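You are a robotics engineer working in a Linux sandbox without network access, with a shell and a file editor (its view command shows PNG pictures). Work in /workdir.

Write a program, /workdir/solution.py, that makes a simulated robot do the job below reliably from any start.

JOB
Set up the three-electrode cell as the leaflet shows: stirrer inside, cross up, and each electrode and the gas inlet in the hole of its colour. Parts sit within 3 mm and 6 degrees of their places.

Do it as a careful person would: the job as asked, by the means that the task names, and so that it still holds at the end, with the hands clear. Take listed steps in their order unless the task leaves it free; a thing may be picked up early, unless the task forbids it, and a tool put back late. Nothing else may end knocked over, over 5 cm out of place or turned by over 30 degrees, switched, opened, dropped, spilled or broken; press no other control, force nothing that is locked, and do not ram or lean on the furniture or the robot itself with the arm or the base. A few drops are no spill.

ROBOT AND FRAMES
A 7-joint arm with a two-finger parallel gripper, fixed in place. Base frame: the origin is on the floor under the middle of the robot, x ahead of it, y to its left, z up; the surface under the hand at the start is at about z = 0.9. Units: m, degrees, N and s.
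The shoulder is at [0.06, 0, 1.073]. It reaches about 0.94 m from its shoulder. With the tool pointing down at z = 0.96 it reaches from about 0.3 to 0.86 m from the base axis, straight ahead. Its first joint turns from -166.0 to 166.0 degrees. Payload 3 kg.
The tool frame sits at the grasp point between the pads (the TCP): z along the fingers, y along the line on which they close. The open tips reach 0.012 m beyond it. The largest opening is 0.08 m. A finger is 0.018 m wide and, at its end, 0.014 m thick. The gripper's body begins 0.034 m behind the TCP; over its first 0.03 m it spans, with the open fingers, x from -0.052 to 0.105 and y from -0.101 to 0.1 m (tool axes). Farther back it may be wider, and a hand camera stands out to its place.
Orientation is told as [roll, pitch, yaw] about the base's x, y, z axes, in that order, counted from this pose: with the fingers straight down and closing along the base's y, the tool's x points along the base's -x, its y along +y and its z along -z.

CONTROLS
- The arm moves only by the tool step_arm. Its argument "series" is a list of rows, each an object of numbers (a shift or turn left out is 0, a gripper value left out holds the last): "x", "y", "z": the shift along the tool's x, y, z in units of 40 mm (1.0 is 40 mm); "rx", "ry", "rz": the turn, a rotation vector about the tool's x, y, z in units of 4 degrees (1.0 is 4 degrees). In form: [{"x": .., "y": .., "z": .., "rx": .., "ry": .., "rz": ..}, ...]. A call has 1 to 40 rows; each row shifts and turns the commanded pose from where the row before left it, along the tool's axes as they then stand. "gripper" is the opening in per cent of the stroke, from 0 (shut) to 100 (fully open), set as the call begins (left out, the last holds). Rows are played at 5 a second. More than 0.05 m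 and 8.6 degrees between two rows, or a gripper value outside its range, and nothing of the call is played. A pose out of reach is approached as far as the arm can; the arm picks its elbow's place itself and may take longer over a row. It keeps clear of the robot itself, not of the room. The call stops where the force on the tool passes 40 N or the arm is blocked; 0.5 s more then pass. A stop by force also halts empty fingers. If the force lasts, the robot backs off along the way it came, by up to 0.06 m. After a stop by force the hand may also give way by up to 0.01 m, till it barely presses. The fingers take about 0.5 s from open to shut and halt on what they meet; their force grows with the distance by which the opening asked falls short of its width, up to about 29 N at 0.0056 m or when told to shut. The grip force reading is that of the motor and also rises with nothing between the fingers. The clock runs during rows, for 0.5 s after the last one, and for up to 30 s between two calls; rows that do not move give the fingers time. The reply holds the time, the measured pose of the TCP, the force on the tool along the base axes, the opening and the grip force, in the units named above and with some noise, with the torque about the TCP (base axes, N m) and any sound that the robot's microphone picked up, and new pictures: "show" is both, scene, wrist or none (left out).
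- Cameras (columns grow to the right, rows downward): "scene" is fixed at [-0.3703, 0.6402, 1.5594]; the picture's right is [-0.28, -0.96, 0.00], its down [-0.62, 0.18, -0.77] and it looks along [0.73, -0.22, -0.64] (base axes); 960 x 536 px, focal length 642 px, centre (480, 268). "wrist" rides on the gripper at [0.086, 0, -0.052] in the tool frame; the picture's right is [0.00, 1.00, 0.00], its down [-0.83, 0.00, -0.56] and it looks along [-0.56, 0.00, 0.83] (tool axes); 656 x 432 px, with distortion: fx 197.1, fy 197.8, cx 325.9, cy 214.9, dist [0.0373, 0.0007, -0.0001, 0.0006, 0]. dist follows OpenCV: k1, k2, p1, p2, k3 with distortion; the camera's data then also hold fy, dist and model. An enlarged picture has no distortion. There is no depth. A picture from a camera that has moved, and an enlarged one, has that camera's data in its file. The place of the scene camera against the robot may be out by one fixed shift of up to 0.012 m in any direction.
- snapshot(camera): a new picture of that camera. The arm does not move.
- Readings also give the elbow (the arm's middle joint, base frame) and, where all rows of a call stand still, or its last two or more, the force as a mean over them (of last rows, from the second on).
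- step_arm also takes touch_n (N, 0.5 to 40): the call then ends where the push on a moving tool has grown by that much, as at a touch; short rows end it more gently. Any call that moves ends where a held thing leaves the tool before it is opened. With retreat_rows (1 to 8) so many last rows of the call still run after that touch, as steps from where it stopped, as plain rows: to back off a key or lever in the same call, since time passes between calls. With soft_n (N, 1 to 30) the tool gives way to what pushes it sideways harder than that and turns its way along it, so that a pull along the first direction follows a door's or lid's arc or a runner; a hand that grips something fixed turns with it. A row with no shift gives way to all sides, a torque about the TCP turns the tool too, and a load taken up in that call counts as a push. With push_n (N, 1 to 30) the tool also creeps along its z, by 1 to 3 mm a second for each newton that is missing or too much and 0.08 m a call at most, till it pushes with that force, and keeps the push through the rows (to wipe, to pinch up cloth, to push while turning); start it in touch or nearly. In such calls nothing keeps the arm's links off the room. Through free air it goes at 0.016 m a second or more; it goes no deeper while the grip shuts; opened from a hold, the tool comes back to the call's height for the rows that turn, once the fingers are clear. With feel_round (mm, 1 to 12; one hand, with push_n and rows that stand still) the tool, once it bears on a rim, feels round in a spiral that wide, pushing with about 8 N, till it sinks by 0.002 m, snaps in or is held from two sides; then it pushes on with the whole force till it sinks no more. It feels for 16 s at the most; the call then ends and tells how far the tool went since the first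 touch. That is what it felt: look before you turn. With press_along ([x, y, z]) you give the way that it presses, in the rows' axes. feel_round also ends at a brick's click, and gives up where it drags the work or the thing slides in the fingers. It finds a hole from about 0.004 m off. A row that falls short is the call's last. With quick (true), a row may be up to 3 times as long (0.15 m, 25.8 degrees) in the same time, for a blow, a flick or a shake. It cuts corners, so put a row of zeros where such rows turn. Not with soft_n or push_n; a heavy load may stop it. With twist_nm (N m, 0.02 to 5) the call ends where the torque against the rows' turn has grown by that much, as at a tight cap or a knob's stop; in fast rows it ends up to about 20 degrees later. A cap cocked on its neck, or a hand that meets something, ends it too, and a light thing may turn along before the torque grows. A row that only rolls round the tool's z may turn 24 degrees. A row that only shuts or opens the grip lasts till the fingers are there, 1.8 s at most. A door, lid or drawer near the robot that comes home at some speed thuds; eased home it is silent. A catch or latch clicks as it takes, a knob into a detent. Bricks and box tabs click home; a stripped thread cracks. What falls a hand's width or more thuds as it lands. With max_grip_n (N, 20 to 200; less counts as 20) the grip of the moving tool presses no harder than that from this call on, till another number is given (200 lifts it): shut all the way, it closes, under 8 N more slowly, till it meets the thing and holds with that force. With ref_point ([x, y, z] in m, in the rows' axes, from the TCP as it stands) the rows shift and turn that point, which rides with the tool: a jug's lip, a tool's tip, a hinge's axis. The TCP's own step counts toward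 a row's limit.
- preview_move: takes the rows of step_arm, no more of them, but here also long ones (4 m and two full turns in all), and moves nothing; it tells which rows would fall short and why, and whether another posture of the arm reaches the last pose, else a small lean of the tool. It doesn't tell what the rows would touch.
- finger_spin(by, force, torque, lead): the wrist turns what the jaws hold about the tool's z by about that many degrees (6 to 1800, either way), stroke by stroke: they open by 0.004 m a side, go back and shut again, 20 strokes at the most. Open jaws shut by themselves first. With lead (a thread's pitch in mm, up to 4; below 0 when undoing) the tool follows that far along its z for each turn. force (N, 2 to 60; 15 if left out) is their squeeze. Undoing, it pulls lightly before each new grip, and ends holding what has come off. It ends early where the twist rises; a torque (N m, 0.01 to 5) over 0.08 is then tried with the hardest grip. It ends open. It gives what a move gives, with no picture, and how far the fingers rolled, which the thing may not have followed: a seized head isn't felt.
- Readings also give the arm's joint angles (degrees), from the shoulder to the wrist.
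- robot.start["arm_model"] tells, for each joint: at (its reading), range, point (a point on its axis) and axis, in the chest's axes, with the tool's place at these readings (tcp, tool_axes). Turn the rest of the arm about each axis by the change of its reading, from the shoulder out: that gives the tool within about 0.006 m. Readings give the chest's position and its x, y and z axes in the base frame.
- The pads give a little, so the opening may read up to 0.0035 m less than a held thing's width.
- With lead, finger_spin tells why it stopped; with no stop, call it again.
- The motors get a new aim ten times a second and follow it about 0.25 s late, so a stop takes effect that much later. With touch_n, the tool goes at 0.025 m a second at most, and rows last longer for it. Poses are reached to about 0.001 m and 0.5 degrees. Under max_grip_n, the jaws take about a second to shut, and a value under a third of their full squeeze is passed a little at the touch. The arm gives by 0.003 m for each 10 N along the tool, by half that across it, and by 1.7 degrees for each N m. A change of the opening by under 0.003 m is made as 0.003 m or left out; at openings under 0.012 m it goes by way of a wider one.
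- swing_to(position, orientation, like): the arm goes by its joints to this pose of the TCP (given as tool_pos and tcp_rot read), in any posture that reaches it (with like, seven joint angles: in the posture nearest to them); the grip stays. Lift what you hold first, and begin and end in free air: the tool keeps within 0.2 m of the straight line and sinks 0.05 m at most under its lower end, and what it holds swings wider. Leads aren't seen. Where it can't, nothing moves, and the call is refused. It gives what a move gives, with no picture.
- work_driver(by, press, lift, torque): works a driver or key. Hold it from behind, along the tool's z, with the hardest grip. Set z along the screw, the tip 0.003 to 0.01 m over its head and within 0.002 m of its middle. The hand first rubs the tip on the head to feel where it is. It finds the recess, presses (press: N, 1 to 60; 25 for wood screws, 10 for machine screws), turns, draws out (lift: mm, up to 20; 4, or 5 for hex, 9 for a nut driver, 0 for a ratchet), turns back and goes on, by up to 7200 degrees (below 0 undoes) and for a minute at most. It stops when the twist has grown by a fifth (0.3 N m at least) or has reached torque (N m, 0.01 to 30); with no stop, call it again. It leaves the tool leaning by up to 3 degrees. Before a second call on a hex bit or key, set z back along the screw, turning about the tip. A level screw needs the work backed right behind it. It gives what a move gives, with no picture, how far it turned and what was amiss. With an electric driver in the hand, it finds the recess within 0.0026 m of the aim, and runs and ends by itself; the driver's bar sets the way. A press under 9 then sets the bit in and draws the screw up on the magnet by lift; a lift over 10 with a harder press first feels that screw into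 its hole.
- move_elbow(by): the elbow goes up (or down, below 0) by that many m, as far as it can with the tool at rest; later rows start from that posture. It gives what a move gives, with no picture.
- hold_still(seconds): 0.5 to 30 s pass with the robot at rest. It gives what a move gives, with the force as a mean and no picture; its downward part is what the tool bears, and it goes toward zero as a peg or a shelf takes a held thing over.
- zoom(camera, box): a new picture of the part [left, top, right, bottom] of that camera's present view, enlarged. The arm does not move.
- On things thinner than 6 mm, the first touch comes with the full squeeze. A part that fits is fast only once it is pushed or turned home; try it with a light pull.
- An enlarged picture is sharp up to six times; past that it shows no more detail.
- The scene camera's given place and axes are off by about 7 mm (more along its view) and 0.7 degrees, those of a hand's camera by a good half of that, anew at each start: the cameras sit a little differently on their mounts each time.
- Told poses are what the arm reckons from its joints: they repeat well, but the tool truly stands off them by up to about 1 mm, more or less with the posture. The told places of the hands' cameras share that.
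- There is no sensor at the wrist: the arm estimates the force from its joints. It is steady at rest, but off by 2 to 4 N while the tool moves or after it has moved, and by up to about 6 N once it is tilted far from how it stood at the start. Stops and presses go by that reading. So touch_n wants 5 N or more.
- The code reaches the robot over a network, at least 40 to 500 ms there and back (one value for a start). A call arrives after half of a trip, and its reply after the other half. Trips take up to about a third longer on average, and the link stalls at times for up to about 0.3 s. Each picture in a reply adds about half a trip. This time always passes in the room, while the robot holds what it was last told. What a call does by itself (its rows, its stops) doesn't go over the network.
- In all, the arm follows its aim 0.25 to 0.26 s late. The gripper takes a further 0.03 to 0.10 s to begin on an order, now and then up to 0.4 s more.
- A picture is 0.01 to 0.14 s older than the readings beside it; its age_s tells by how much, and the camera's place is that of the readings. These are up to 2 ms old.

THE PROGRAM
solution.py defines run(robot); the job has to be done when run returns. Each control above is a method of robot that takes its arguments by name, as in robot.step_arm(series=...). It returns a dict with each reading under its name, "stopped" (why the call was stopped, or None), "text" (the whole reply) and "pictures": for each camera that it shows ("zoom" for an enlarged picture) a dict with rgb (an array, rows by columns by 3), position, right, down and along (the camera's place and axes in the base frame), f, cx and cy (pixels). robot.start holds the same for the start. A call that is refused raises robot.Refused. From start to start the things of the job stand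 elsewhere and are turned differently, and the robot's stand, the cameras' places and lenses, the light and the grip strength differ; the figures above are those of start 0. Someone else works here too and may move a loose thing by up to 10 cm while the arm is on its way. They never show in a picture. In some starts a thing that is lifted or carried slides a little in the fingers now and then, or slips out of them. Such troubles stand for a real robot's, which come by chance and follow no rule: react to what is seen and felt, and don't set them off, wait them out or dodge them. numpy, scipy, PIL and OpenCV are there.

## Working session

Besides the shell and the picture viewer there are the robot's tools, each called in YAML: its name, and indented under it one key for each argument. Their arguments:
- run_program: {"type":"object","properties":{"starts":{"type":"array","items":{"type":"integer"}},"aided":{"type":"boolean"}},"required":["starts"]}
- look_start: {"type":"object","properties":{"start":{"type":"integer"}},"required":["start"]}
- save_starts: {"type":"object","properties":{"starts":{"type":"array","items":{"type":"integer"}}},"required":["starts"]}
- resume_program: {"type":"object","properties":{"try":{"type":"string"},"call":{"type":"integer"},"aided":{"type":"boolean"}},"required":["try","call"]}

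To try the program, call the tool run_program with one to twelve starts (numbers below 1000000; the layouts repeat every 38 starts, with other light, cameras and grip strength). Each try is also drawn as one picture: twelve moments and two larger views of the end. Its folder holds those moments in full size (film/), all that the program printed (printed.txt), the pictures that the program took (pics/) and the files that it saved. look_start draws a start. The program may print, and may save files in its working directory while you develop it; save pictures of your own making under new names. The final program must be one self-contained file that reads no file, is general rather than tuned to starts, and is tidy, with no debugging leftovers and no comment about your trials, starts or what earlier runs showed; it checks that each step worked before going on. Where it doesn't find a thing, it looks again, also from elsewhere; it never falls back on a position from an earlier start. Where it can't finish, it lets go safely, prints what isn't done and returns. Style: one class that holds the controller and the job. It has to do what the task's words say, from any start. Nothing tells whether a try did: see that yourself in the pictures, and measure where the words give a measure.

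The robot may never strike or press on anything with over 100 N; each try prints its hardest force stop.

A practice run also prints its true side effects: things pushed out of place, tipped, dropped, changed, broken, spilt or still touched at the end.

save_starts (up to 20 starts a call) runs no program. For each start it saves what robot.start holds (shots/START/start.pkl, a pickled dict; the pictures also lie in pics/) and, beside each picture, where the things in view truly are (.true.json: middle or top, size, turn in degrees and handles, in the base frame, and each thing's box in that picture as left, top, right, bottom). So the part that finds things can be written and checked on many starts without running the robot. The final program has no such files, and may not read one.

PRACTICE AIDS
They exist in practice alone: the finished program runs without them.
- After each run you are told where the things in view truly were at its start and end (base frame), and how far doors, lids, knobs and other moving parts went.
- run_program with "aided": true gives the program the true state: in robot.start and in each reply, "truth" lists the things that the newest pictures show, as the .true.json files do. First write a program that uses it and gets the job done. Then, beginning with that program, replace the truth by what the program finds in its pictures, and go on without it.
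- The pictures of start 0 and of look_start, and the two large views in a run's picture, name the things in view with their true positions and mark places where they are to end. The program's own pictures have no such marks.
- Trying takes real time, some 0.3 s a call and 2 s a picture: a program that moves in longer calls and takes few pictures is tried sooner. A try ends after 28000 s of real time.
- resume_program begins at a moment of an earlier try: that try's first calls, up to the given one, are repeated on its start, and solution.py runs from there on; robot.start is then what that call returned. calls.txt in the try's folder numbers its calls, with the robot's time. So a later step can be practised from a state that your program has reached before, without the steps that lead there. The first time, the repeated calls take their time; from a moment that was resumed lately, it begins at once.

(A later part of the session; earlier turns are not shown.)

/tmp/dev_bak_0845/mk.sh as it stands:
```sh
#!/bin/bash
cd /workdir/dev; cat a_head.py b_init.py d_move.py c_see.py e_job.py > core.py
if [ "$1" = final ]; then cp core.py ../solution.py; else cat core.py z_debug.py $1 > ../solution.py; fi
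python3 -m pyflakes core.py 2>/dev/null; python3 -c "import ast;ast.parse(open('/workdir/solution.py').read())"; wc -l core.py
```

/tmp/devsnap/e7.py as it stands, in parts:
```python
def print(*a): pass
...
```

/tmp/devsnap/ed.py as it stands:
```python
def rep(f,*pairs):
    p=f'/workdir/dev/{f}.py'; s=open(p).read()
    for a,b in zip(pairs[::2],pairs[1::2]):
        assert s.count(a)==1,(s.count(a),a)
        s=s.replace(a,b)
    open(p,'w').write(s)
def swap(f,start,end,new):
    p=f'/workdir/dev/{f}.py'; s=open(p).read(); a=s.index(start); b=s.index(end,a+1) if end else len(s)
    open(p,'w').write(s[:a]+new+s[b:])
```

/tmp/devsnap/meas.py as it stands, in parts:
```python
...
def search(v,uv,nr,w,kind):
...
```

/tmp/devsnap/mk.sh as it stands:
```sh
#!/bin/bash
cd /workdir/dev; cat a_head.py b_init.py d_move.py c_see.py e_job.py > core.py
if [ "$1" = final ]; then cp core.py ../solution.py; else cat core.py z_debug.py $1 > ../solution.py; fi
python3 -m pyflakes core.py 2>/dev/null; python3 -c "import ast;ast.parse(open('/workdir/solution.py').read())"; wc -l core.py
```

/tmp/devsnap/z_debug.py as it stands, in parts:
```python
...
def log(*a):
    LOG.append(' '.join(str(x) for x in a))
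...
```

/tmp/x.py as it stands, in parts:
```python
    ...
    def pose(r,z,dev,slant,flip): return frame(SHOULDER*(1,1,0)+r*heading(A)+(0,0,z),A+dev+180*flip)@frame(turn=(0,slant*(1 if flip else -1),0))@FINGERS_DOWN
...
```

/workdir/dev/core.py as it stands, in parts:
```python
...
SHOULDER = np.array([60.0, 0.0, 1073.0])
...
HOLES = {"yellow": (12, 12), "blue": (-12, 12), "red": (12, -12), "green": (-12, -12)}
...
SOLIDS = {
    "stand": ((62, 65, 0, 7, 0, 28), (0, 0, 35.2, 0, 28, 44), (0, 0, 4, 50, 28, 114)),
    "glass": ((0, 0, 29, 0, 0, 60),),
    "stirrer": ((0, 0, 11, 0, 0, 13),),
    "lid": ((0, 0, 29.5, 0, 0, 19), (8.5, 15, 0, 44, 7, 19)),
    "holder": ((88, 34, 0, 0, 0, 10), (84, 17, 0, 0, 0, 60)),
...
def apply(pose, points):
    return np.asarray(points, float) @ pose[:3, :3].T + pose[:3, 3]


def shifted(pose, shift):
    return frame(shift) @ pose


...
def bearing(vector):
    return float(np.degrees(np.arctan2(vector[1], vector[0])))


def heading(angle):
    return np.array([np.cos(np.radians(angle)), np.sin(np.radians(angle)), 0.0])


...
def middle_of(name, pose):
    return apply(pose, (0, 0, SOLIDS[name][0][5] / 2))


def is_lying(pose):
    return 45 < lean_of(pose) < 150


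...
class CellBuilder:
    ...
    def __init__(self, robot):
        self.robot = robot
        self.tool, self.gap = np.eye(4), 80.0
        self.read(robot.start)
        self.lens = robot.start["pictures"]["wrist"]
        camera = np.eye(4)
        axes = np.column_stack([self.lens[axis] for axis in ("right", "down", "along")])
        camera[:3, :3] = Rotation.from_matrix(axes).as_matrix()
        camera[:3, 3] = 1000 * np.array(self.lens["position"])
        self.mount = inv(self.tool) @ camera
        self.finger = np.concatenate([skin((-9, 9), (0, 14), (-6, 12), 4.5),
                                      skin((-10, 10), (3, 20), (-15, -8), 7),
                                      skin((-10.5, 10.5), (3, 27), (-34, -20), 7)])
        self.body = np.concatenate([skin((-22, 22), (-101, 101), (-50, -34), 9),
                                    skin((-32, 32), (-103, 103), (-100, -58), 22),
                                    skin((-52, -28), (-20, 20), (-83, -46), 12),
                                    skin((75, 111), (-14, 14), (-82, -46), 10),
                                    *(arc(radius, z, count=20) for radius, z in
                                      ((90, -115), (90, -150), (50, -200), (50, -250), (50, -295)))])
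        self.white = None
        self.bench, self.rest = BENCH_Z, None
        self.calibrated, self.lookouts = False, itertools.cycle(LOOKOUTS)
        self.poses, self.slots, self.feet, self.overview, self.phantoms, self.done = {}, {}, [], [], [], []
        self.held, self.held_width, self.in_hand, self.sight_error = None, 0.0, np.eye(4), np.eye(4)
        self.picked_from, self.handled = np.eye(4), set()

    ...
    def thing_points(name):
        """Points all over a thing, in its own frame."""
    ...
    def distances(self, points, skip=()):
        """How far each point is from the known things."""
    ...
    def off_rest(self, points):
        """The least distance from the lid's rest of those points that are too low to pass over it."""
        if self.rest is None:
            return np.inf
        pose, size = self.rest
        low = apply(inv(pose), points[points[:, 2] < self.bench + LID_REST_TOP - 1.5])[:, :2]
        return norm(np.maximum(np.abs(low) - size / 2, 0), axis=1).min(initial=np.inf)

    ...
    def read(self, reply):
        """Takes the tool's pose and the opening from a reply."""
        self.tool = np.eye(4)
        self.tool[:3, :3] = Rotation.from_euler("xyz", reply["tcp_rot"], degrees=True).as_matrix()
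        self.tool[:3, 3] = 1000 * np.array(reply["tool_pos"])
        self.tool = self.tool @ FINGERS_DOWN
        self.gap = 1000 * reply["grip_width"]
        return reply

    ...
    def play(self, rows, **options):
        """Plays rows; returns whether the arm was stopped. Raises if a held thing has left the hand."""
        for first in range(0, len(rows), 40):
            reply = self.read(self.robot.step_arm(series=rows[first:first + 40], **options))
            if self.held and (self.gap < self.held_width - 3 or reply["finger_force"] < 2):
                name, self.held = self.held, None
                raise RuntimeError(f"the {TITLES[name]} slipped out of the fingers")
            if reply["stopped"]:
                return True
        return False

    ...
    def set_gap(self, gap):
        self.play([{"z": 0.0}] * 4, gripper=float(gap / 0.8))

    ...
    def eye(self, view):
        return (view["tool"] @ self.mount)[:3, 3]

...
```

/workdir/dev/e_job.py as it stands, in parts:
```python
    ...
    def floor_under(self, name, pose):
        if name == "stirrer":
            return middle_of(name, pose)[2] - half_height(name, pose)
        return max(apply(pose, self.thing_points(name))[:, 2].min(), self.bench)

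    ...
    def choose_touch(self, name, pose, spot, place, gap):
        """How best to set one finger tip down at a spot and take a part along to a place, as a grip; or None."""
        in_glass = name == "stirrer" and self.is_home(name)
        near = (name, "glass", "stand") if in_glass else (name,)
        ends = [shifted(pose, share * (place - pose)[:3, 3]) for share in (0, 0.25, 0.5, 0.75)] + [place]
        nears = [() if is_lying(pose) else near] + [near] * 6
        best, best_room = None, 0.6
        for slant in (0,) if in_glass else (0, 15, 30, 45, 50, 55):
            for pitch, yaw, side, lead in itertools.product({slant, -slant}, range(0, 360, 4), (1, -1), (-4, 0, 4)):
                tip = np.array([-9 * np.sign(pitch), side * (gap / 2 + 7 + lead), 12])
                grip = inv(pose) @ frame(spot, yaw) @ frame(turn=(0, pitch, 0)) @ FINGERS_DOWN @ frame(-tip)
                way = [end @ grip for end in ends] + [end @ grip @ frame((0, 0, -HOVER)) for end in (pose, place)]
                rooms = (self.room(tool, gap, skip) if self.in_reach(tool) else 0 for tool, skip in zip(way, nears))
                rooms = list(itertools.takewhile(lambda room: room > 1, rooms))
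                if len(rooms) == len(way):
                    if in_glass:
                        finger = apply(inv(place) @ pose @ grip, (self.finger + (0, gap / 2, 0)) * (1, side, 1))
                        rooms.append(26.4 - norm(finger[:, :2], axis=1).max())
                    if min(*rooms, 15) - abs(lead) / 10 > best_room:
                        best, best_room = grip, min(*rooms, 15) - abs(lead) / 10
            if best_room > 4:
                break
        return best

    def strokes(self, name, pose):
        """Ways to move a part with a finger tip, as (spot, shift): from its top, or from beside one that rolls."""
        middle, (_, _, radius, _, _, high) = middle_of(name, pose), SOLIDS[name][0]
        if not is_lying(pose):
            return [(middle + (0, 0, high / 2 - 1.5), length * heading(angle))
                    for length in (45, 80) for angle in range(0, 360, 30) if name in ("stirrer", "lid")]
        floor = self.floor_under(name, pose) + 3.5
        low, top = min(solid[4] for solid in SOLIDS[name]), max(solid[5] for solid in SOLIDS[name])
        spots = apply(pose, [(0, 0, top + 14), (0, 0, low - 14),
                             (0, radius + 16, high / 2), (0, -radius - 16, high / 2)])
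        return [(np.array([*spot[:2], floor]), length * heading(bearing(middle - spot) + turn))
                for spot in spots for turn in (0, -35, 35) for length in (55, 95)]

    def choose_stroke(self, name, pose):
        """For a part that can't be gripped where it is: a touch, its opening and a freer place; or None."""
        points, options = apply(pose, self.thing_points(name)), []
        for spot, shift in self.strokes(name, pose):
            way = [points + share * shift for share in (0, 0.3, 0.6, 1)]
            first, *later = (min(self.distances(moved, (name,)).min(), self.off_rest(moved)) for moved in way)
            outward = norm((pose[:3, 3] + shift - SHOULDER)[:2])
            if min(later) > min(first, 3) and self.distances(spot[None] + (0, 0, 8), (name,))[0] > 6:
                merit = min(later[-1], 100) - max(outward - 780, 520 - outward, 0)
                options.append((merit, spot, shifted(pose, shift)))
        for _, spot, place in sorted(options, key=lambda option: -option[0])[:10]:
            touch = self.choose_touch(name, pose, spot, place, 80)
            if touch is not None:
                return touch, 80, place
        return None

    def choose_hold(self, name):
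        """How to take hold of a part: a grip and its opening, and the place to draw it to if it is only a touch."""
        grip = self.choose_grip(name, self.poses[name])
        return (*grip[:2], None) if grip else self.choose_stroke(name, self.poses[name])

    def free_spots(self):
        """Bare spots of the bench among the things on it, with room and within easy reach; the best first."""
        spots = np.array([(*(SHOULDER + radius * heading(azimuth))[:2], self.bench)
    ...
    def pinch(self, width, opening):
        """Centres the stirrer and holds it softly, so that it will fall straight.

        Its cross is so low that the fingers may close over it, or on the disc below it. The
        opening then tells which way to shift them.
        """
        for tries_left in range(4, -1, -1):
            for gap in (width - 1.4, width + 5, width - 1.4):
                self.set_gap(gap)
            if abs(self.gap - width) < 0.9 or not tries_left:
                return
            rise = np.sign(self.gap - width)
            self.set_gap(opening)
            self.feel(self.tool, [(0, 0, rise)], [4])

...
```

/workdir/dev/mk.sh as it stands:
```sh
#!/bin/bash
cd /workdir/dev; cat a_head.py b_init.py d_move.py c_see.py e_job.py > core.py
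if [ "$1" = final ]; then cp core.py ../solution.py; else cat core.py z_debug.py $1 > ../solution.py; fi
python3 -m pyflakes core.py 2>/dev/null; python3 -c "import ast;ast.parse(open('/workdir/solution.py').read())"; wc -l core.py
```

```bash
cd /workdir/runs/077_start629; grep -v "^spot \(stand\|lid\|yel\|blue\|red\|green\)" log.txt | sed -n '8,62p' | cut -c1-250
```

```text
  #11 t151 rows 14  [ 276.5  587.3 1015. ] [-0.2, 0.1, 111.9] F [3.2, -0.7, 0.2] w 0.08 0.2  err [-0.2 -0.3  0.1] [-0.2 -0.1 -0.1]
  #13 t154 rows 8  [285.9 533.9 989.2] [0.4, -4.1, 67.1] F [1.5, 1.0, 0.0] w 0.08 0.1  err [ 0.3 -0.4  0.3] [0.4 0.1 0.1]
fit lying stirrer [10, 12, 14] share 0.52 moved [-0.6 -0.3  0.3] ERR 0.2 0.1 13.8 a0.4 lean 180.0/180
  #15 t171 rows 19  [251.6 580.2 965.7] [0.1, 45.1, 141.2] F [4.1, -2.3, -1.0] w 0.08 0.1  err [ 0.8 -0.3 -0.6] [ 0.2 -0.1 -0.1]
grip stirrer r 596 roll 74 slant 135 40 True room 7.4
  #16 t173 rows 4 {'gripper': 50.0} [251.7 580.2 965.7] [0.1, 45.1, 141.2] F [4.2, -2.3, -1.0] w 0.04 0.1 mean force: [4.2, -2.23, -1.02]
  #17 t174 rows 3  [261.  573.4 956.9] [0.0, 45.1, 141.2] F [3.8, 0.0, 0.0] w 0.04 0.0  err [-1.2  0.3  0. ] [ 0.1 -0.1 -0.1]
  #18 t176 rows 7 {'touch_n': 7.0} [274.2 562.8 937.7] [0.1, 45.1, 141.2] F [2.9, -1.2, 0.3] w 0.04 0.1  err [ 0.4  0.2 -0.5] [0.1 0.  0. ]
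  #19 t178 rows 5 {'touch_n': 7.0} [285.3 554.3 924.2] [0.1, 45.1, 141.2] F [4.8, 0.4, 1.3] w 0.04 0.1  err [0.1 0.5 0. ] [-0.  0. -0.]
  #20 t179 rows 4 {'touch_n': 7.0} [290.2 549.7 917.4] [0.0, 45.1, 141.2] F [3.3, -1.2, 0.7] w 0.04 0.0  err [ 0.2 -0.   0.5] [-0.1 -0.   0. ]
  #21 t185 rows 4 {'gripper': 25.0} [290.2 549.6 917.4] [0.0, 45.1, 141.7] F [3.1, -1.0, 1.1] w 0.0218 3.8 mean force: [3.07, -0.86, 1.04]
  #22 t187 rows 4 {'gripper': 32.99999999999999} [290.2 549.6 917.4] [0.0, 45.1, 141.7] F [3.1, -0.8, 1.1] w 0.0266 0.0 mean force: [3.07, -0.87, 1.04]
  #23 t193 rows 4 {'gripper': 25.0} [290.2 549.6 917.4] [0.0, 45.1, 141.7] F [3.1, -0.9, 1.1] w 0.0218 4.1 mean force: [3.06, -0.87, 1.07]
stirrer prior ERR 0.2 0.0 14.1 a0.4 lean 180.0/180
  #24 t194 rows 3  [289.8 549.7 930.7] [0.0, 45.1, 141.7] F [4.7, 0.0, -0.5] w 0.0218 3.9  err [ 0.1 -0.2  0.5] [ 0.  0. -0.]
PRINT relay stirrer
  #25 t201 rows 17  [157.3 550.1 949.9] [0.1, -15.0, 90.0] F [0.2, 0.0, 0.1] w 0.0218 3.6  err [ 0.1  0.1 -0.6] [0.1 0.1 0. ]
stirrer prior ERR 0.3 -6.3 17.0 a0.9 lean 119.9/120
  #26 t202 rows 2  [157.6 549.4 940.8] [-0.2, -14.9, 89.6] F [0.3, -0.1, 1.7] w 0.0218 4.2  err [-0.3  0.4  0.5] [-0.3 -0.  -0.4]
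  #27 t203 rows 4 {'touch_n': 7.0} [157.3 550.5 931.7] [-0.2, -14.9, 89.7] F [1.9, -0.6, 2.1] w 0.0218 4.2  err [ 0.4  0.1 -0.9] [0.  0.  0.1]
  #28 t205 rows 3 {'touch_n': 7.0} [157.2 550.  927.1] [-0.2, -14.9, 89.7] F [1.4, 0.4, 0.0] w 0.0218 4.1  err [ 0.3 -0.   0.6] [-0. -0.  0.]
  #29 t207 rows 9 {'touch_n': 7.0} [157.  549.4 917.9] [-0.3, -15.1, 89.8] F [1.3, 0.5, 4.0] w 0.0218 4.0  err [-0.1 -0.2  1.5] [-0.1  0.2  0.1]
  #30 t208 rows 3 {'touch_n': 7.0} [157.  549.8 914.6] [-0.2, -15.1, 89.8] F [-0.4, -0.6, 5.4] w 0.0218 4.5  err [ 0.3 -0.2  1.1] [ 0.1 -0.   0. ]
  #31 t210 rows 6  [158.2 549.9 947.2] [0.2, -15.0, 119.7] F [3.9, 0.4, -1.8] w 0.0218 4.6  err [-1.1  0.  -3.1] [ 0.1  0.1 -0.3]
stirrer prior ERR 3.4 -4.7 11.3 a-0.4 lean 119.9/117
  #32 t211 rows 2  [158.4 550.2 940.9] [-0.2, -14.7, 120.2] F [2.8, -0.1, 0.4] w 0.0218 4.2  err [0.1 0.4 0.5] [-0.1 -0.2  0.2]
  #33 t212 rows 4 {'touch_n': 7.0} [158.3 549.9 932. ] [-0.2, -14.7, 120.2] F [1.9, -0.2, -1.8] w 0.0218 3.9  err [-0.4  0.1 -0.4] [-0.  0.  0.]
  #34 t214 rows 3 {'touch_n': 7.0} [157.9 550.2 926.4] [-0.2, -14.7, 120.2] F [1.6, 0.4, -0.6] w 0.0218 4.4  err [ 0.2 -0.1 -0.1] [-0.  0.  0.]
  #35 t216 rows 8 {'touch_n': 7.0} [157.8 550.3 916.1] [-0.2, -14.7, 120.2] F [2.8, 0.1, 0.1] w 0.0218 3.5  err [ 0.2 -0.1 -0.4] [-0.  0.  0.]
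  #36 t217 rows 2 {'touch_n': 7.0} [157.7 549.8 914.4] [-0.2, -14.8, 120.2] F [2.2, 0.1, 3.4] w 0.0218 4.1  err [ 0.2 -0.4  1. ] [-0.   0.1 -0. ]
  #37 t220 rows 10  [156.9 550.  950.1] [-0.1, -14.8, 60.2] F [2.3, -0.5, -0.7] w 0.0218 4.1  err [ 0.1  0.4 -0.4] [-0.  -0.1  0.2]
stirrer prior ERR -2.3 -4.6 11.2 a0.0 lean 120.1/117
  #38 t221 rows 2  [156.7 550.4 939.7] [-0.1, -14.8, 59.8] F [1.2, -1.9, 2.4] w 0.0218 4.2  err [ 0.2  0.1 -0.8] [-0.2 -0.1 -0.2]
  #39 t222 rows 3 {'touch_n': 7.0} [156.7 549.8 932.7] [-0.1, -14.8, 59.8] F [0.6, -1.2, 0.0] w 0.0218 4.1  err [-0.   0.4  0.3] [-0. -0.  0.]
  #40 t223 rows 3 {'touch_n': 7.0} [155.8 550.  926.7] [-0.1, -14.8, 59.8] F [2.5, 0.9, -0.1] w 0.0218 3.9  err [-0.3 -0.5  0.4] [-0. -0.  0.]
  #41 t225 rows 8 {'touch_n': 7.0} [156.9 550.7 916.3] [-0.1, -14.8, 59.8] F [3.2, 1.5, 0.7] w 0.0218 3.2  err [ 0.7  0.1 -0.3] [-0. -0.  0.]
  #42 t226 rows 2 {'touch_n': 7.0} [156.7 549.7 914.6] [-0.1, -14.8, 59.8] F [3.4, 1.7, 1.6] w 0.0218 4.0  err [0.1 0.4 1.2] [-0. -0.  0.]
  #43 t228 rows 3  [156.2 550.2 949.6] [-0.1, -14.8, 59.8] F [1.8, -0.2, -2.2] w 0.0218 3.3  err [-0.2 -0.2 -0.8] [-0. -0.  0.]
  #44 t231 rows 17 {'touch_n': 7.0} [156.3 550.7 914.6] [-0.1, -14.8, 59.8] F [2.4, 1.2, 1.3] w 0.0218 4.0 stopped in row 15: the force on the tool changed by as much as was asked; the commanded pose now lies on the row's line, as far along as the to
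  #45 t233 rows 4 {'gripper': 32.25} [156.3 550.7 914.6] [-0.1, -14.8, 59.8] F [2.5, 1.5, 0.7] w 0.0256 0.0 mean force: [2.57, 1.53, 0.72]
  #46 t234 rows 6  [149.1 537.3 972.2] [-0.1, -14.8, 59.8] F [2.1, 0.0, 0.4] w 0.0256 0.1  err [ 0.   0.6 -0.4] [-0. -0.  0.]
  #47 t236 rows 4 {'gripper': 42.0} [149.1 537.3 972.2] [-0.1, -14.8, 59.8] F [1.9, 0.0, 0.4] w 0.0336 0.0 mean force: [2.0, -0.04, 0.35]
  #48 t238 rows 7  [ 139.3  521.6 1040.5] [-0.1, -14.8, 59.8] F [1.1, -0.4, -0.8] w 0.0336 0.0  err [-0.4 -0.4  0.8] [-0. -0.  0.]
===== stirrer
  #49 t241 rows 12  [ 479.1  374.8 1278.4] [0.2, 3.0, 42.2] F [1.6, -0.1, 0.1] w 0.0336 0.1  err [ 1.2  1.  -1.1] [ 0.2 -0.   0.3]
spot stirrer [50, 51, 52, 53] 4 ERR None
spot stirrer [50, 51, 52, 53] 283 ERR None
  #54 t255 rows 14  [ 110.4  604.3 1011.6] [0.0, -0.1, 45.0] F [3.2, 0.7, 1.6] w 0.0336 0.1  err [ 0.6 -0.3 -0.3] [-0.   0.1 -0. ]
  #55 t256 rows 4 {'gripper': 100.0} [ 110.3  604.3 1011.6] [0.0, -0.1, 44.9] F [3.2, 0.6, 1.5] w 0.08 0.1 mean force: [3.17, 0.62, 1.51]
spot stirrer [56] 2 ERR None
  #57 t259 rows 6  [164.1 554.1 999.4] [0.1, 0.1, 79.5] F [2.4, 0.1, 0.6] w 0.08 0.0  err [-0.   0.1  0.4] [ 0.1 -0.1  0.1]
  #59 t262 rows 14  [ 121.5  558.5 1015.1] [0.1, -0.1, 169.2] F [3.0, 0.0, -0.5] w 0.08 0.1  err [ 0.2 -0.   0.2] [ 0.1  0.1 -0.2]
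  #61 t266 rows 15  [160.4 534.7 988.5] [-0.1, -4.1, 79.4] F [0.9, 0.6, 0.2] w 0.08 0.1  err [ 0.   0.  -0.4] [-0.1  0.1  0. ]
fit lying stirrer [58, 60, 62] share 0.61 moved [ 0.2  0.3 -0.5] ERR -2.9 -4.7 11.0 a0.1 lean 90.0/90
  #63 t286 rows 11  [182.4 596.1 965.8] [0.0, 45.1, 60.2] F [3.8, -0.7, 3.5] w 0.08 0.0  err [0.3 0.1 0.2] [-0.1 -0.1  0.1]
```

```bash
cd /workdir/runs/077_start629; grep -v "^spot \(stand\|lid\|yel\|blue\|red\|green\)" log.txt | sed -n '63,88p' | cut -c1-200; cd ..; grep -h -A3 "slant \(45\|[5-9][0-9]\|1[0-9][0-9]\|[1-4][0-9]\) 40 True" 069*/log.txt 068*/log.txt | grep "^grip"; for r in 069_start1054 069_start1056 069_start1051; do grep -A1 "gripper': 25.0}" $r/log.txt | grep "25.0}" | grep -o "w 0.02[0-9]* [0-9.]*" | head -4 | tr '\n' ';'; echo; done
```

```text
grip stirrer r 562 roll -20 slant 45 40 True room 6.6
  #64 t287 rows 4 {'gripper': 50.0} [182.4 596.1 965.9] [0.0, 45.1, 60.3] F [3.9, -0.8, 3.4] w 0.04 0.2 mean force: [3.85, -0.77, 3.41]
  #65 t288 rows 3  [176.9 586.4 955.9] [-0.2, 44.9, 59.7] F [5.4, 2.4, 3.8] w 0.04 0.0  err [-0.6  0.2  0.3] [ 0.1  0.1 -0.3]
  #66 t290 rows 7 {'touch_n': 7.0} [168.5 572.  937. ] [-0.3, 44.9, 59.8] F [3.3, 2.2, 3.8] w 0.04 0.2  err [1.  0.1 0.1] [-0.2  0.   0.1]
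  #67 t292 rows 6 {'touch_n': 7.0} [160.7 559.2 923.7] [-0.2, 44.9, 59.8] F [4.1, 2.0, 2.4] w 0.04 0.0  err [-0.2 -0.2  0.1] [0.1 0.  0. ]
  #68 t294 rows 4 {'touch_n': 7.0} [157.4 552.8 915.8] [-0.3, 44.9, 59.8] F [4.4, 1.2, 3.3] w 0.04 0.1  err [ 0.3  0.1 -0.6] [-0.1 -0.  -0. ]
  #69 t300 rows 4 {'gripper': 25.0} [157.4 552.9 915.9] [-0.3, 44.9, 59.8] F [4.4, 1.2, 3.7] w 0.0218 3.9 mean force: [4.38, 1.18, 3.6]
  #70 t301 rows 4 {'gripper': 32.99999999999999} [157.4 552.9 915.9] [-0.3, 44.9, 59.8] F [4.4, 1.2, 3.2] w 0.0266 0.1 mean force: [4.37, 1.2, 3.28]
  #71 t303 rows 4 {'gripper': 25.0} [157.4 552.9 916. ] [-0.3, 44.9, 59.8] F [4.5, 1.2, 3.4] w 0.0218 3.9 mean force: [4.46, 1.16, 3.43]
stirrer prior ERR -2.8 -4.8 13.7 a10.8 lean 90.0/90
  #72 t304 rows 3  [157.5 552.7 929.2] [-0.3, 44.9, 59.8] F [3.6, 0.7, 2.1] w 0.0218 3.7  err [-0.2  0.2  0.1] [ 0. -0. -0.]
PRINT relay stirrer
  #73 t306 rows 15  [132.1 530.3 937.8] [0.1, 6.4, 77.6] F [2.1, 1.9, 1.3] w 0.0186 0.0 stopped in row 9: the held thing left the tool; the commanded pose is now the measured one
PRINT Trouble: the stirrer slipped out of the fingers.
  #74 t308 rows 4 {'gripper': 33.24999999999999} [132.2 530.4 937.8] [0.2, 6.4, 77.6] F [1.9, 1.7, 1.5] w 0.0266 0.1 mean force: [1.93, 1.67, 1.48]
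  #75 t310 rows 7  [ 134.2  537.3 1007.8] [0.2, 6.4, 77.6] F [2.7, 1.2, -1.8] w 0.0266 0.0  err [-0.7  0.2  0.4] [ 0. -0. -0.]
===== stirrer
  #76 t314 rows 13  [ 477.4  374.9 1280. ] [0.1, 3.1, 42.1] F [-0.3, 0.2, -0.3] w 0.0266 0.0  err [-0.  -0.4  0.4] [ 0.1 -0.1  0.2]
spot stirrer [77, 78, 79, 80] 282 ERR 1.8 1.6 0.6 a-0.5 lean 0.0/0
  #81 t325 rows 14  [  80.3  574.7 1009.2] [-0.1, 0.1, 47.5] F [1.5, 0.9, 1.6] w 0.0266 0.0  err [ 1.6 -0.3 -2.7] [-0.1 -0.1 -0. ]
  #82 t327 rows 4 {'gripper': 100.0} [  80.8  574.6 1009.4] [-0.1, 0.1, 47.5] F [1.6, 1.0, 1.7] w 0.0797 0.1 mean force: [1.45, 1.01, 1.61]
spot stirrer [83] 5 ERR -0.1 0.3 0.6 a-0.0 lean 0.0/0
  #84 t329 rows 3  [133.  520.9 992.8] [0.0, 0.0, 47.9] F [4.4, 2.6, 0.3] w 0.0797 0.1  err [-0.2  0.4  0.9] [ 0.   0.  -0.1]
grip stirrer r 526 roll -34 slant 0 30 True room 42.3
spot stirrer [85] 4 ERR 0.2 0.5 0.6 a-0.2 lean 0.0/0
fit stirrer [83, 85] share 0.79 moved [ 0.1 -0.3 -0. ] ERR 0.3 0.2 0.5 a-0.4 lean 1.5/0
grip stirrer r 741 roll 42 slant 110 40 True room 5.7
grip stirrer r 527 roll 12 slant 45 40 True room 7.1
grip stirrer r 591 roll 51 slant 45 40 True room 12.7
grip stirrer r 557 roll 28 slant 135 40 True room 6.3
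grip stirrer r 566 roll 10 slant 75 40 True room 5.7
grip stirrer r 740 roll 84 slant 135 40 True room 6.8
grip stirrer r 759 roll 94 slant 45 40 True room 5.7
grip stirrer r 486 roll 115 slant 135 40 True room 6.8
grip stirrer r 440 roll 33 slant 45 40 True room 7.0
grip stirrer r 547 roll 106 slant 10 40 True room 10.4
w 0.0209 17.8;w 0.0209 17.7;w 0.0209 16.2;w 0.0209 16.1;
w 0.0209 17.9;w 0.0209 17.6;w 0.0209 17.5;w 0.0209 17.7;
w 0.021 18.0;w 0.021 17.3;w 0.021 17.3;w 0.021 18.6;
```

```bash
cd /workdir/runs; python3 - <<'E'
import glob,re,collections
rows=[]
for f in sorted(glob.glob('0[5-7]*/log.txt')):
    L=open(f).read().split('\n')
    for i,l in enumerate(L):
        if "'gripper': 17.5" in l and 'prior ERR' in L[i+1]:
            m=re.search(r' w (0\.\d+) ([\d.]+)',l); rows.append((float(m[2]),float(m[1]),f[:-8]))
rows.sort(); print(len(rows),rows[:10],rows[len(rows)//2],rows[-1])
E
grep -A1 "'gripper': 17.5" 077_start629/log.txt 076_start629/log.txt | cut -c1-170
```

```text
97 [(3.7, 0.0159, '060_start1000'), (3.7, 0.016, '073_start1041'), (3.8, 0.016, '076_start629'), (3.9, 0.016, '077_start629'), (4.3, 0.0158, '067_start1044'), (4.4, 0.016, '067_start1041'), (4.6, 0.016, '076_start629'), (4.8, 0.016, '073_start1041'), (4.8, 0.0161, '073_start611'), (16.2, 0.0153, '060_start1010')] (18.3, 0.0153, '069_start1053') (21.2, 0.0154, '068_start1045')
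077_start629/log.txt:  #91 t343 rows 4 {'gripper': 17.5} [132.7 521.6 922. ] [0.0, -0.1, 47.5] F [1.1, -0.3, 2.1] w 0.016 3.2 mean force: [1.06, -0.29, 2.05]
077_start629/log.txt-  #92 t345 rows 4 {'gripper': 25.499999999999996} [132.7 521.6 922. ] [0.0, -0.1, 47.5] F [1.0, -0.3, 1.7] w 0.0202 0.0 mean force: [1.04, -0.26, 1.7
077_start629/log.txt:  #93 t351 rows 4 {'gripper': 17.5} [132.8 521.6 922.1] [0.0, -0.1, 47.5] F [1.1, -0.2, 1.8] w 0.016 3.9 mean force: [1.01, -0.24, 1.81]
077_start629/log.txt-stirrer prior ERR -0.1 -0.3 0.8 a0.8 lean 0.1/0
--
076_start629/log.txt:  #64 t114 rows 4 {'gripper': 17.5} [318.3 654.1 922.9] [0.1, 0.0, 16.1] F [0.8, -1.3, 0.6] w 0.016 3.9 mean force: [0.89, -1.31, 0.63]
076_start629/log.txt-  #65 t116 rows 4 {'gripper': 25.499999999999996} [318.3 654.1 922.9] [0.1, 0.0, 16.1] F [0.8, -1.2, 0.6] w 0.0198 0.0 mean force: [0.89, -1.3, 0.61]
076_start629/log.txt:  #66 t122 rows 4 {'gripper': 17.5} [318.3 654.1 922.9] [0.1, 0.0, 16.1] F [0.9, -1.3, 0.6] w 0.016 3.8 mean force: [0.91, -1.29, 0.63]
076_start629/log.txt-stirrer prior ERR -0.3 0.3 1.6 a0.5 lean 0.0/0
--
076_start629/log.txt:  #86 t161 rows 4 {'gripper': 17.5} [289.8 590.7 922.3] [-0.3, -0.3, 121.2] F [1.7, 1.6, 0.5] w 0.016 4.7 mean force: [1.66, 1.64, 0.52]
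076_start629/log.txt-  #87 t163 rows 4 {'gripper': 25.499999999999996} [289.8 590.7 922.3] [-0.3, -0.3, 121.2] F [1.7, 1.5, 0.1] w 0.0198 0.1 mean force: [1.65, 1.58, 0.1
076_start629/log.txt:  #88 t169 rows 4 {'gripper': 17.5} [289.8 590.7 922.2] [-0.3, -0.3, 121.2] F [1.7, 1.5, 0.1] w 0.016 4.6 mean force: [1.68, 1.56, 0.04]
076_start629/log.txt-stirrer prior ERR 1.0 -0.5 0.9 a0.3 lean 0.2/0
```

```bash
cd /workdir/dev; cat > x16.py <<'E'
def run(robot):
    def g(gap):
        r=robot.step_arm(series=[{"z":0.0}]*4,gripper=gap/0.8); return f"{gap}: w {1000*r['grip_width']:.1f} f {r['finger_force']}"
    builtins.print([g(x) for x in (20.4,14,11,8,0)])
    for x in (13.5,13,12.5,12,11,10): g(20.4); builtins.print(g(x))
E
./mk.sh x16.py
```

```text
1568 core.py
```

resume_program:
  try: "076_start629"
  call: 64

```text
start 629: the program ran to its end; ended at 157 s after 17 calls; force stops 0; side effects: ec stirrer is still touched; picture: runs/078_start629/film.png
truly, at the start (base frame, m): cell stand middle [0.416, 0.329, 0.957], turned 34.0 degrees; glass cell middle [0.136, 0.538, 0.93], turned 76.0 degrees; stirrer disc middle [0.319, 0.654, 0.907], turned 152.0 degrees; cell lid middle [0.344, 0.531, 0.909], turned 141.0 degrees; reference electrode middle [0.542, 0.416, 0.953], turned -40.0 degrees; working electrode middle [0.572, 0.39, 0.953], turned -40.0 degrees; gas inlet middle [0.603, 0.365, 0.954], turned -40.0 degrees; counter electrode middle [0.633, 0.339, 0.953], turned -40.0 degrees; electrode holder middle [0.587, 0.378, 0.93], turned -40.0 degrees
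truly, at the end (base frame, m): cell stand middle [0.416, 0.329, 0.957], turned 34.0 degrees; glass cell middle [0.42, 0.323, 0.96], turned -40.0 degrees; stirrer disc middle [0.319, 0.654, 0.907], turned 151.0 degrees; cell lid middle [0.344, 0.531, 0.909], turned 141.0 degrees; lid rest middle [0.207, 0.73, 0.903], turned -45.0 degrees; electrode cell leaflet middle [0.548, 0.66, 1.033], turned -44.0 degrees; electrode holder middle [0.587, 0.378, 0.93], turned -40.0 degrees; wash bottle middle [0.657, 0.87, 1.005], turned 165.0 degrees; safety goggles middle [0.481, 1.004, 0.937], turned 140.0 degrees
['20.4: w 19.8 f 0.1', '14: w 16.0 f 4.2', '11: w 15.4 f 20.5', '8: w 15.4 f 21.1', '0: w 15.4 f 21.0']
13.5: w 16.0 f 4.9
13: w 15.7 f 6.1
12.5: w 15.4 f 20.8
12: w 15.4 f 21.0
11: w 15.4 f 20.9
10: w 15.4 f 21.5
```

```bash
cd /workdir/dev; python3 - <<'E'
exec(open('ed.py').read())
rep('b_init','self.tool, self.gap = np.eye(4), 80.0','self.tool, self.gap, self.squeeze = np.eye(4), 80.0, 0.0')
rep('d_move','''"""Takes the tool's pose and the opening from a reply."""''','''"""Takes the tool's pose, the opening and the grip force from a reply."""''',
 'self.gap = 1000 * reply["grip_width"]','self.gap, self.squeeze = 1000 * reply["grip_width"], reply["finger_force"]',
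 'or reply["finger_force"] < 2)','or self.squeeze < 2)')
rep('e_job','''                self.set_gap(gap)
            if abs(self.gap - width) < 0.9 or not tries_left:''','''                self.set_gap(gap)
            if self.squeeze < 12:
                self.set_gap(width - 4.4)
            if abs(self.gap - width) < 0.9 or not tries_left:''')
swap('e_job','    def strokes(','    def choose_hold(','''    def strokes(self, name, pose):
        """Ways to move a part with a finger tip, as (spot, shift, merit).

        One that rolls is best drawn along its axis from on top, else it is pushed from beside it.
        """
        middle, (_, _, radius, _, _, high) = middle_of(name, pose), SOLIDS[name][0]
        if not is_lying(pose):
            return [(middle + (0, 0, high / 2 - 1.5), length * heading(angle), 0)
                    for length in (45, 80) for angle in range(0, 360, 30) if name in ("stirrer", "lid")]
        tops = [middle + (0, 0, radius - 1.5)] + [apply(pose, (0, 0, -36))] * (name in HOLES)
        draws = [(top, length * heading(bearing(pose[:3, 2]) + turn), 100 - abs(turn))
                 for top in tops for turn in (0, -12, 12) for length in (55, 95, -55, -95)]
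        floor = self.floor_under(name, pose) + 3.5
        low, top = min(solid[4] for solid in SOLIDS[name]), max(solid[5] for solid in SOLIDS[name])
        spots = apply(pose, [(0, 0, top + 14), (0, 0, low - 14),
                             (0, radius + 16, high / 2), (0, -radius - 16, high / 2)])
        return draws + [(np.array([*spot[:2], floor]), length * heading(bearing(middle - spot) + turn), 0)
                        for spot in spots for turn in (0, -35, 35) for length in (55, 95)]

    def choose_stroke(self, name, pose):
        """For a part that can't be gripped where it is: a touch, its opening and a freer place; or None."""
        points, options = apply(pose, self.thing_points(name)), []
        for spot, shift, merit in self.strokes(name, pose):
            way = [points + share * shift for share in (0, 0.3, 0.6, 1)]
            first, *later = (min(self.distances(moved, (name,)).min(), self.off_rest(moved)) for moved in way)
            outward = norm((pose[:3, 3] + shift - SHOULDER)[:2])
            if min(later) > min(first, 3) and self.distances(spot[None] + (0, 0, 8), (name,))[0] > 6:
                merit = merit * (later[-1] > 12) + min(later[-1], 100) - max(outward - 780, 520 - outward, 0)
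                options.append((merit, spot, shifted(pose, shift)))
        for _, spot, place in sorted(options, key=lambda option: -option[0])[:16]:
            touch = self.choose_touch(name, pose, spot, place, 80)
            if touch is not None:
                return touch, 80, place
        return None

''')
rep('e_job','nears = [() if is_lying(pose) else near] + [near] * 6','nears = [near if self.distances(spot[None], set(self.poses) - {name})[0] < 2 else ()] + [near] * 6')
E
python3 mkresume.py 076_start637 green; ./mk.sh x15.py; grep -n "choose_touch" e_job.py
```

```text
1576 core.py
232:    def choose_touch(self, name, pose, spot, place, gap):
286:            touch = self.choose_touch(name, pose, spot, place, 80)
608:            touch = self.choose_touch(name, pose, apply(pose, (0, 0, 13)), place, 56)
```

resume_program:
  try: "075_start637"
  call: 258
  aided: true

```text
start 637: the program ran to its end; ended at 1143 s after 271 calls; force stops 0; side effects: none; picture: runs/079_start637/film.png
truly, at the start (base frame, m): cell stand middle [0.422, 0.525, 0.957], turned 79.0 degrees; glass cell middle [0.265, 0.674, 0.93], turned -81.0 degrees; stirrer disc middle [0.156, 0.569, 0.907], turned -158.0 degrees; cell lid middle [0.161, 0.757, 0.915], turned 171.0 degrees; reference electrode middle [0.534, 0.374, 0.953], turned -8.0 degrees; working electrode middle [0.574, 0.369, 0.953], turned -8.0 degrees; gas inlet middle [0.613, 0.364, 0.954], turned -8.0 degrees; counter electrode middle [0.653, 0.358, 0.953], turned -8.0 degrees; lid rest middle [0.23, 0.782, 0.903], turned -45.0 degrees
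truly, at the end (base frame, m): cell stand middle [0.422, 0.524, 0.957], turned 79.0 degrees; glass cell middle [0.429, 0.523, 0.96], turned -143.0 degrees; cell lid middle [0.415, 0.525, 0.992], turned 78.0 degrees; working electrode middle [0.592, 0.466, 0.906], turned -158.0 degrees; counter electrode middle [0.443, 0.532, 0.995], turned -55.0 degrees; electrode holder middle [0.593, 0.366, 0.93], turned -8.0 degrees; electrode cell leaflet middle [0.523, 0.758, 1.033], turned -46.0 degrees; funnel middle [0.834, 0.764, 0.962], turned 135.0 degrees
draw green [ 37. -87.] 0.0 slant 3
draw green [-53.4  13.1] 0.0 slant 0
draw green [ 52.9 -78.9] 0.0 slant 0
draw green [ 19.2 -51.6] 0.0 slant 1
draw green [ 19.  -51.6] 0.0 slant 2
draw green [-19.2  51.5] 0.0 slant 0
draw green [ 19.6 -51.2] 0.0 slant 1
draw green [-18.9  52.1] 0.0 slant 2
draw green [ 20.5 -50.8] -0.0 slant 1
draw green [-20.7  50.9] 0.0 slant 2
draw green [ 19.9 -50.8] 0.0 slant 0
draw green [-20.1  51.2] -0.0 slant 0
draw green [ 19.5 -51.6] 0.0 slant 1
draw green [ 21.3 -50.5] -0.0 slant 3
draw green [-21.5  50.5] -0.0 slant 1
draw green [ 21.1 -50.9] 0.0 slant 0
done red cpu 306 t 1143 calls 270
```

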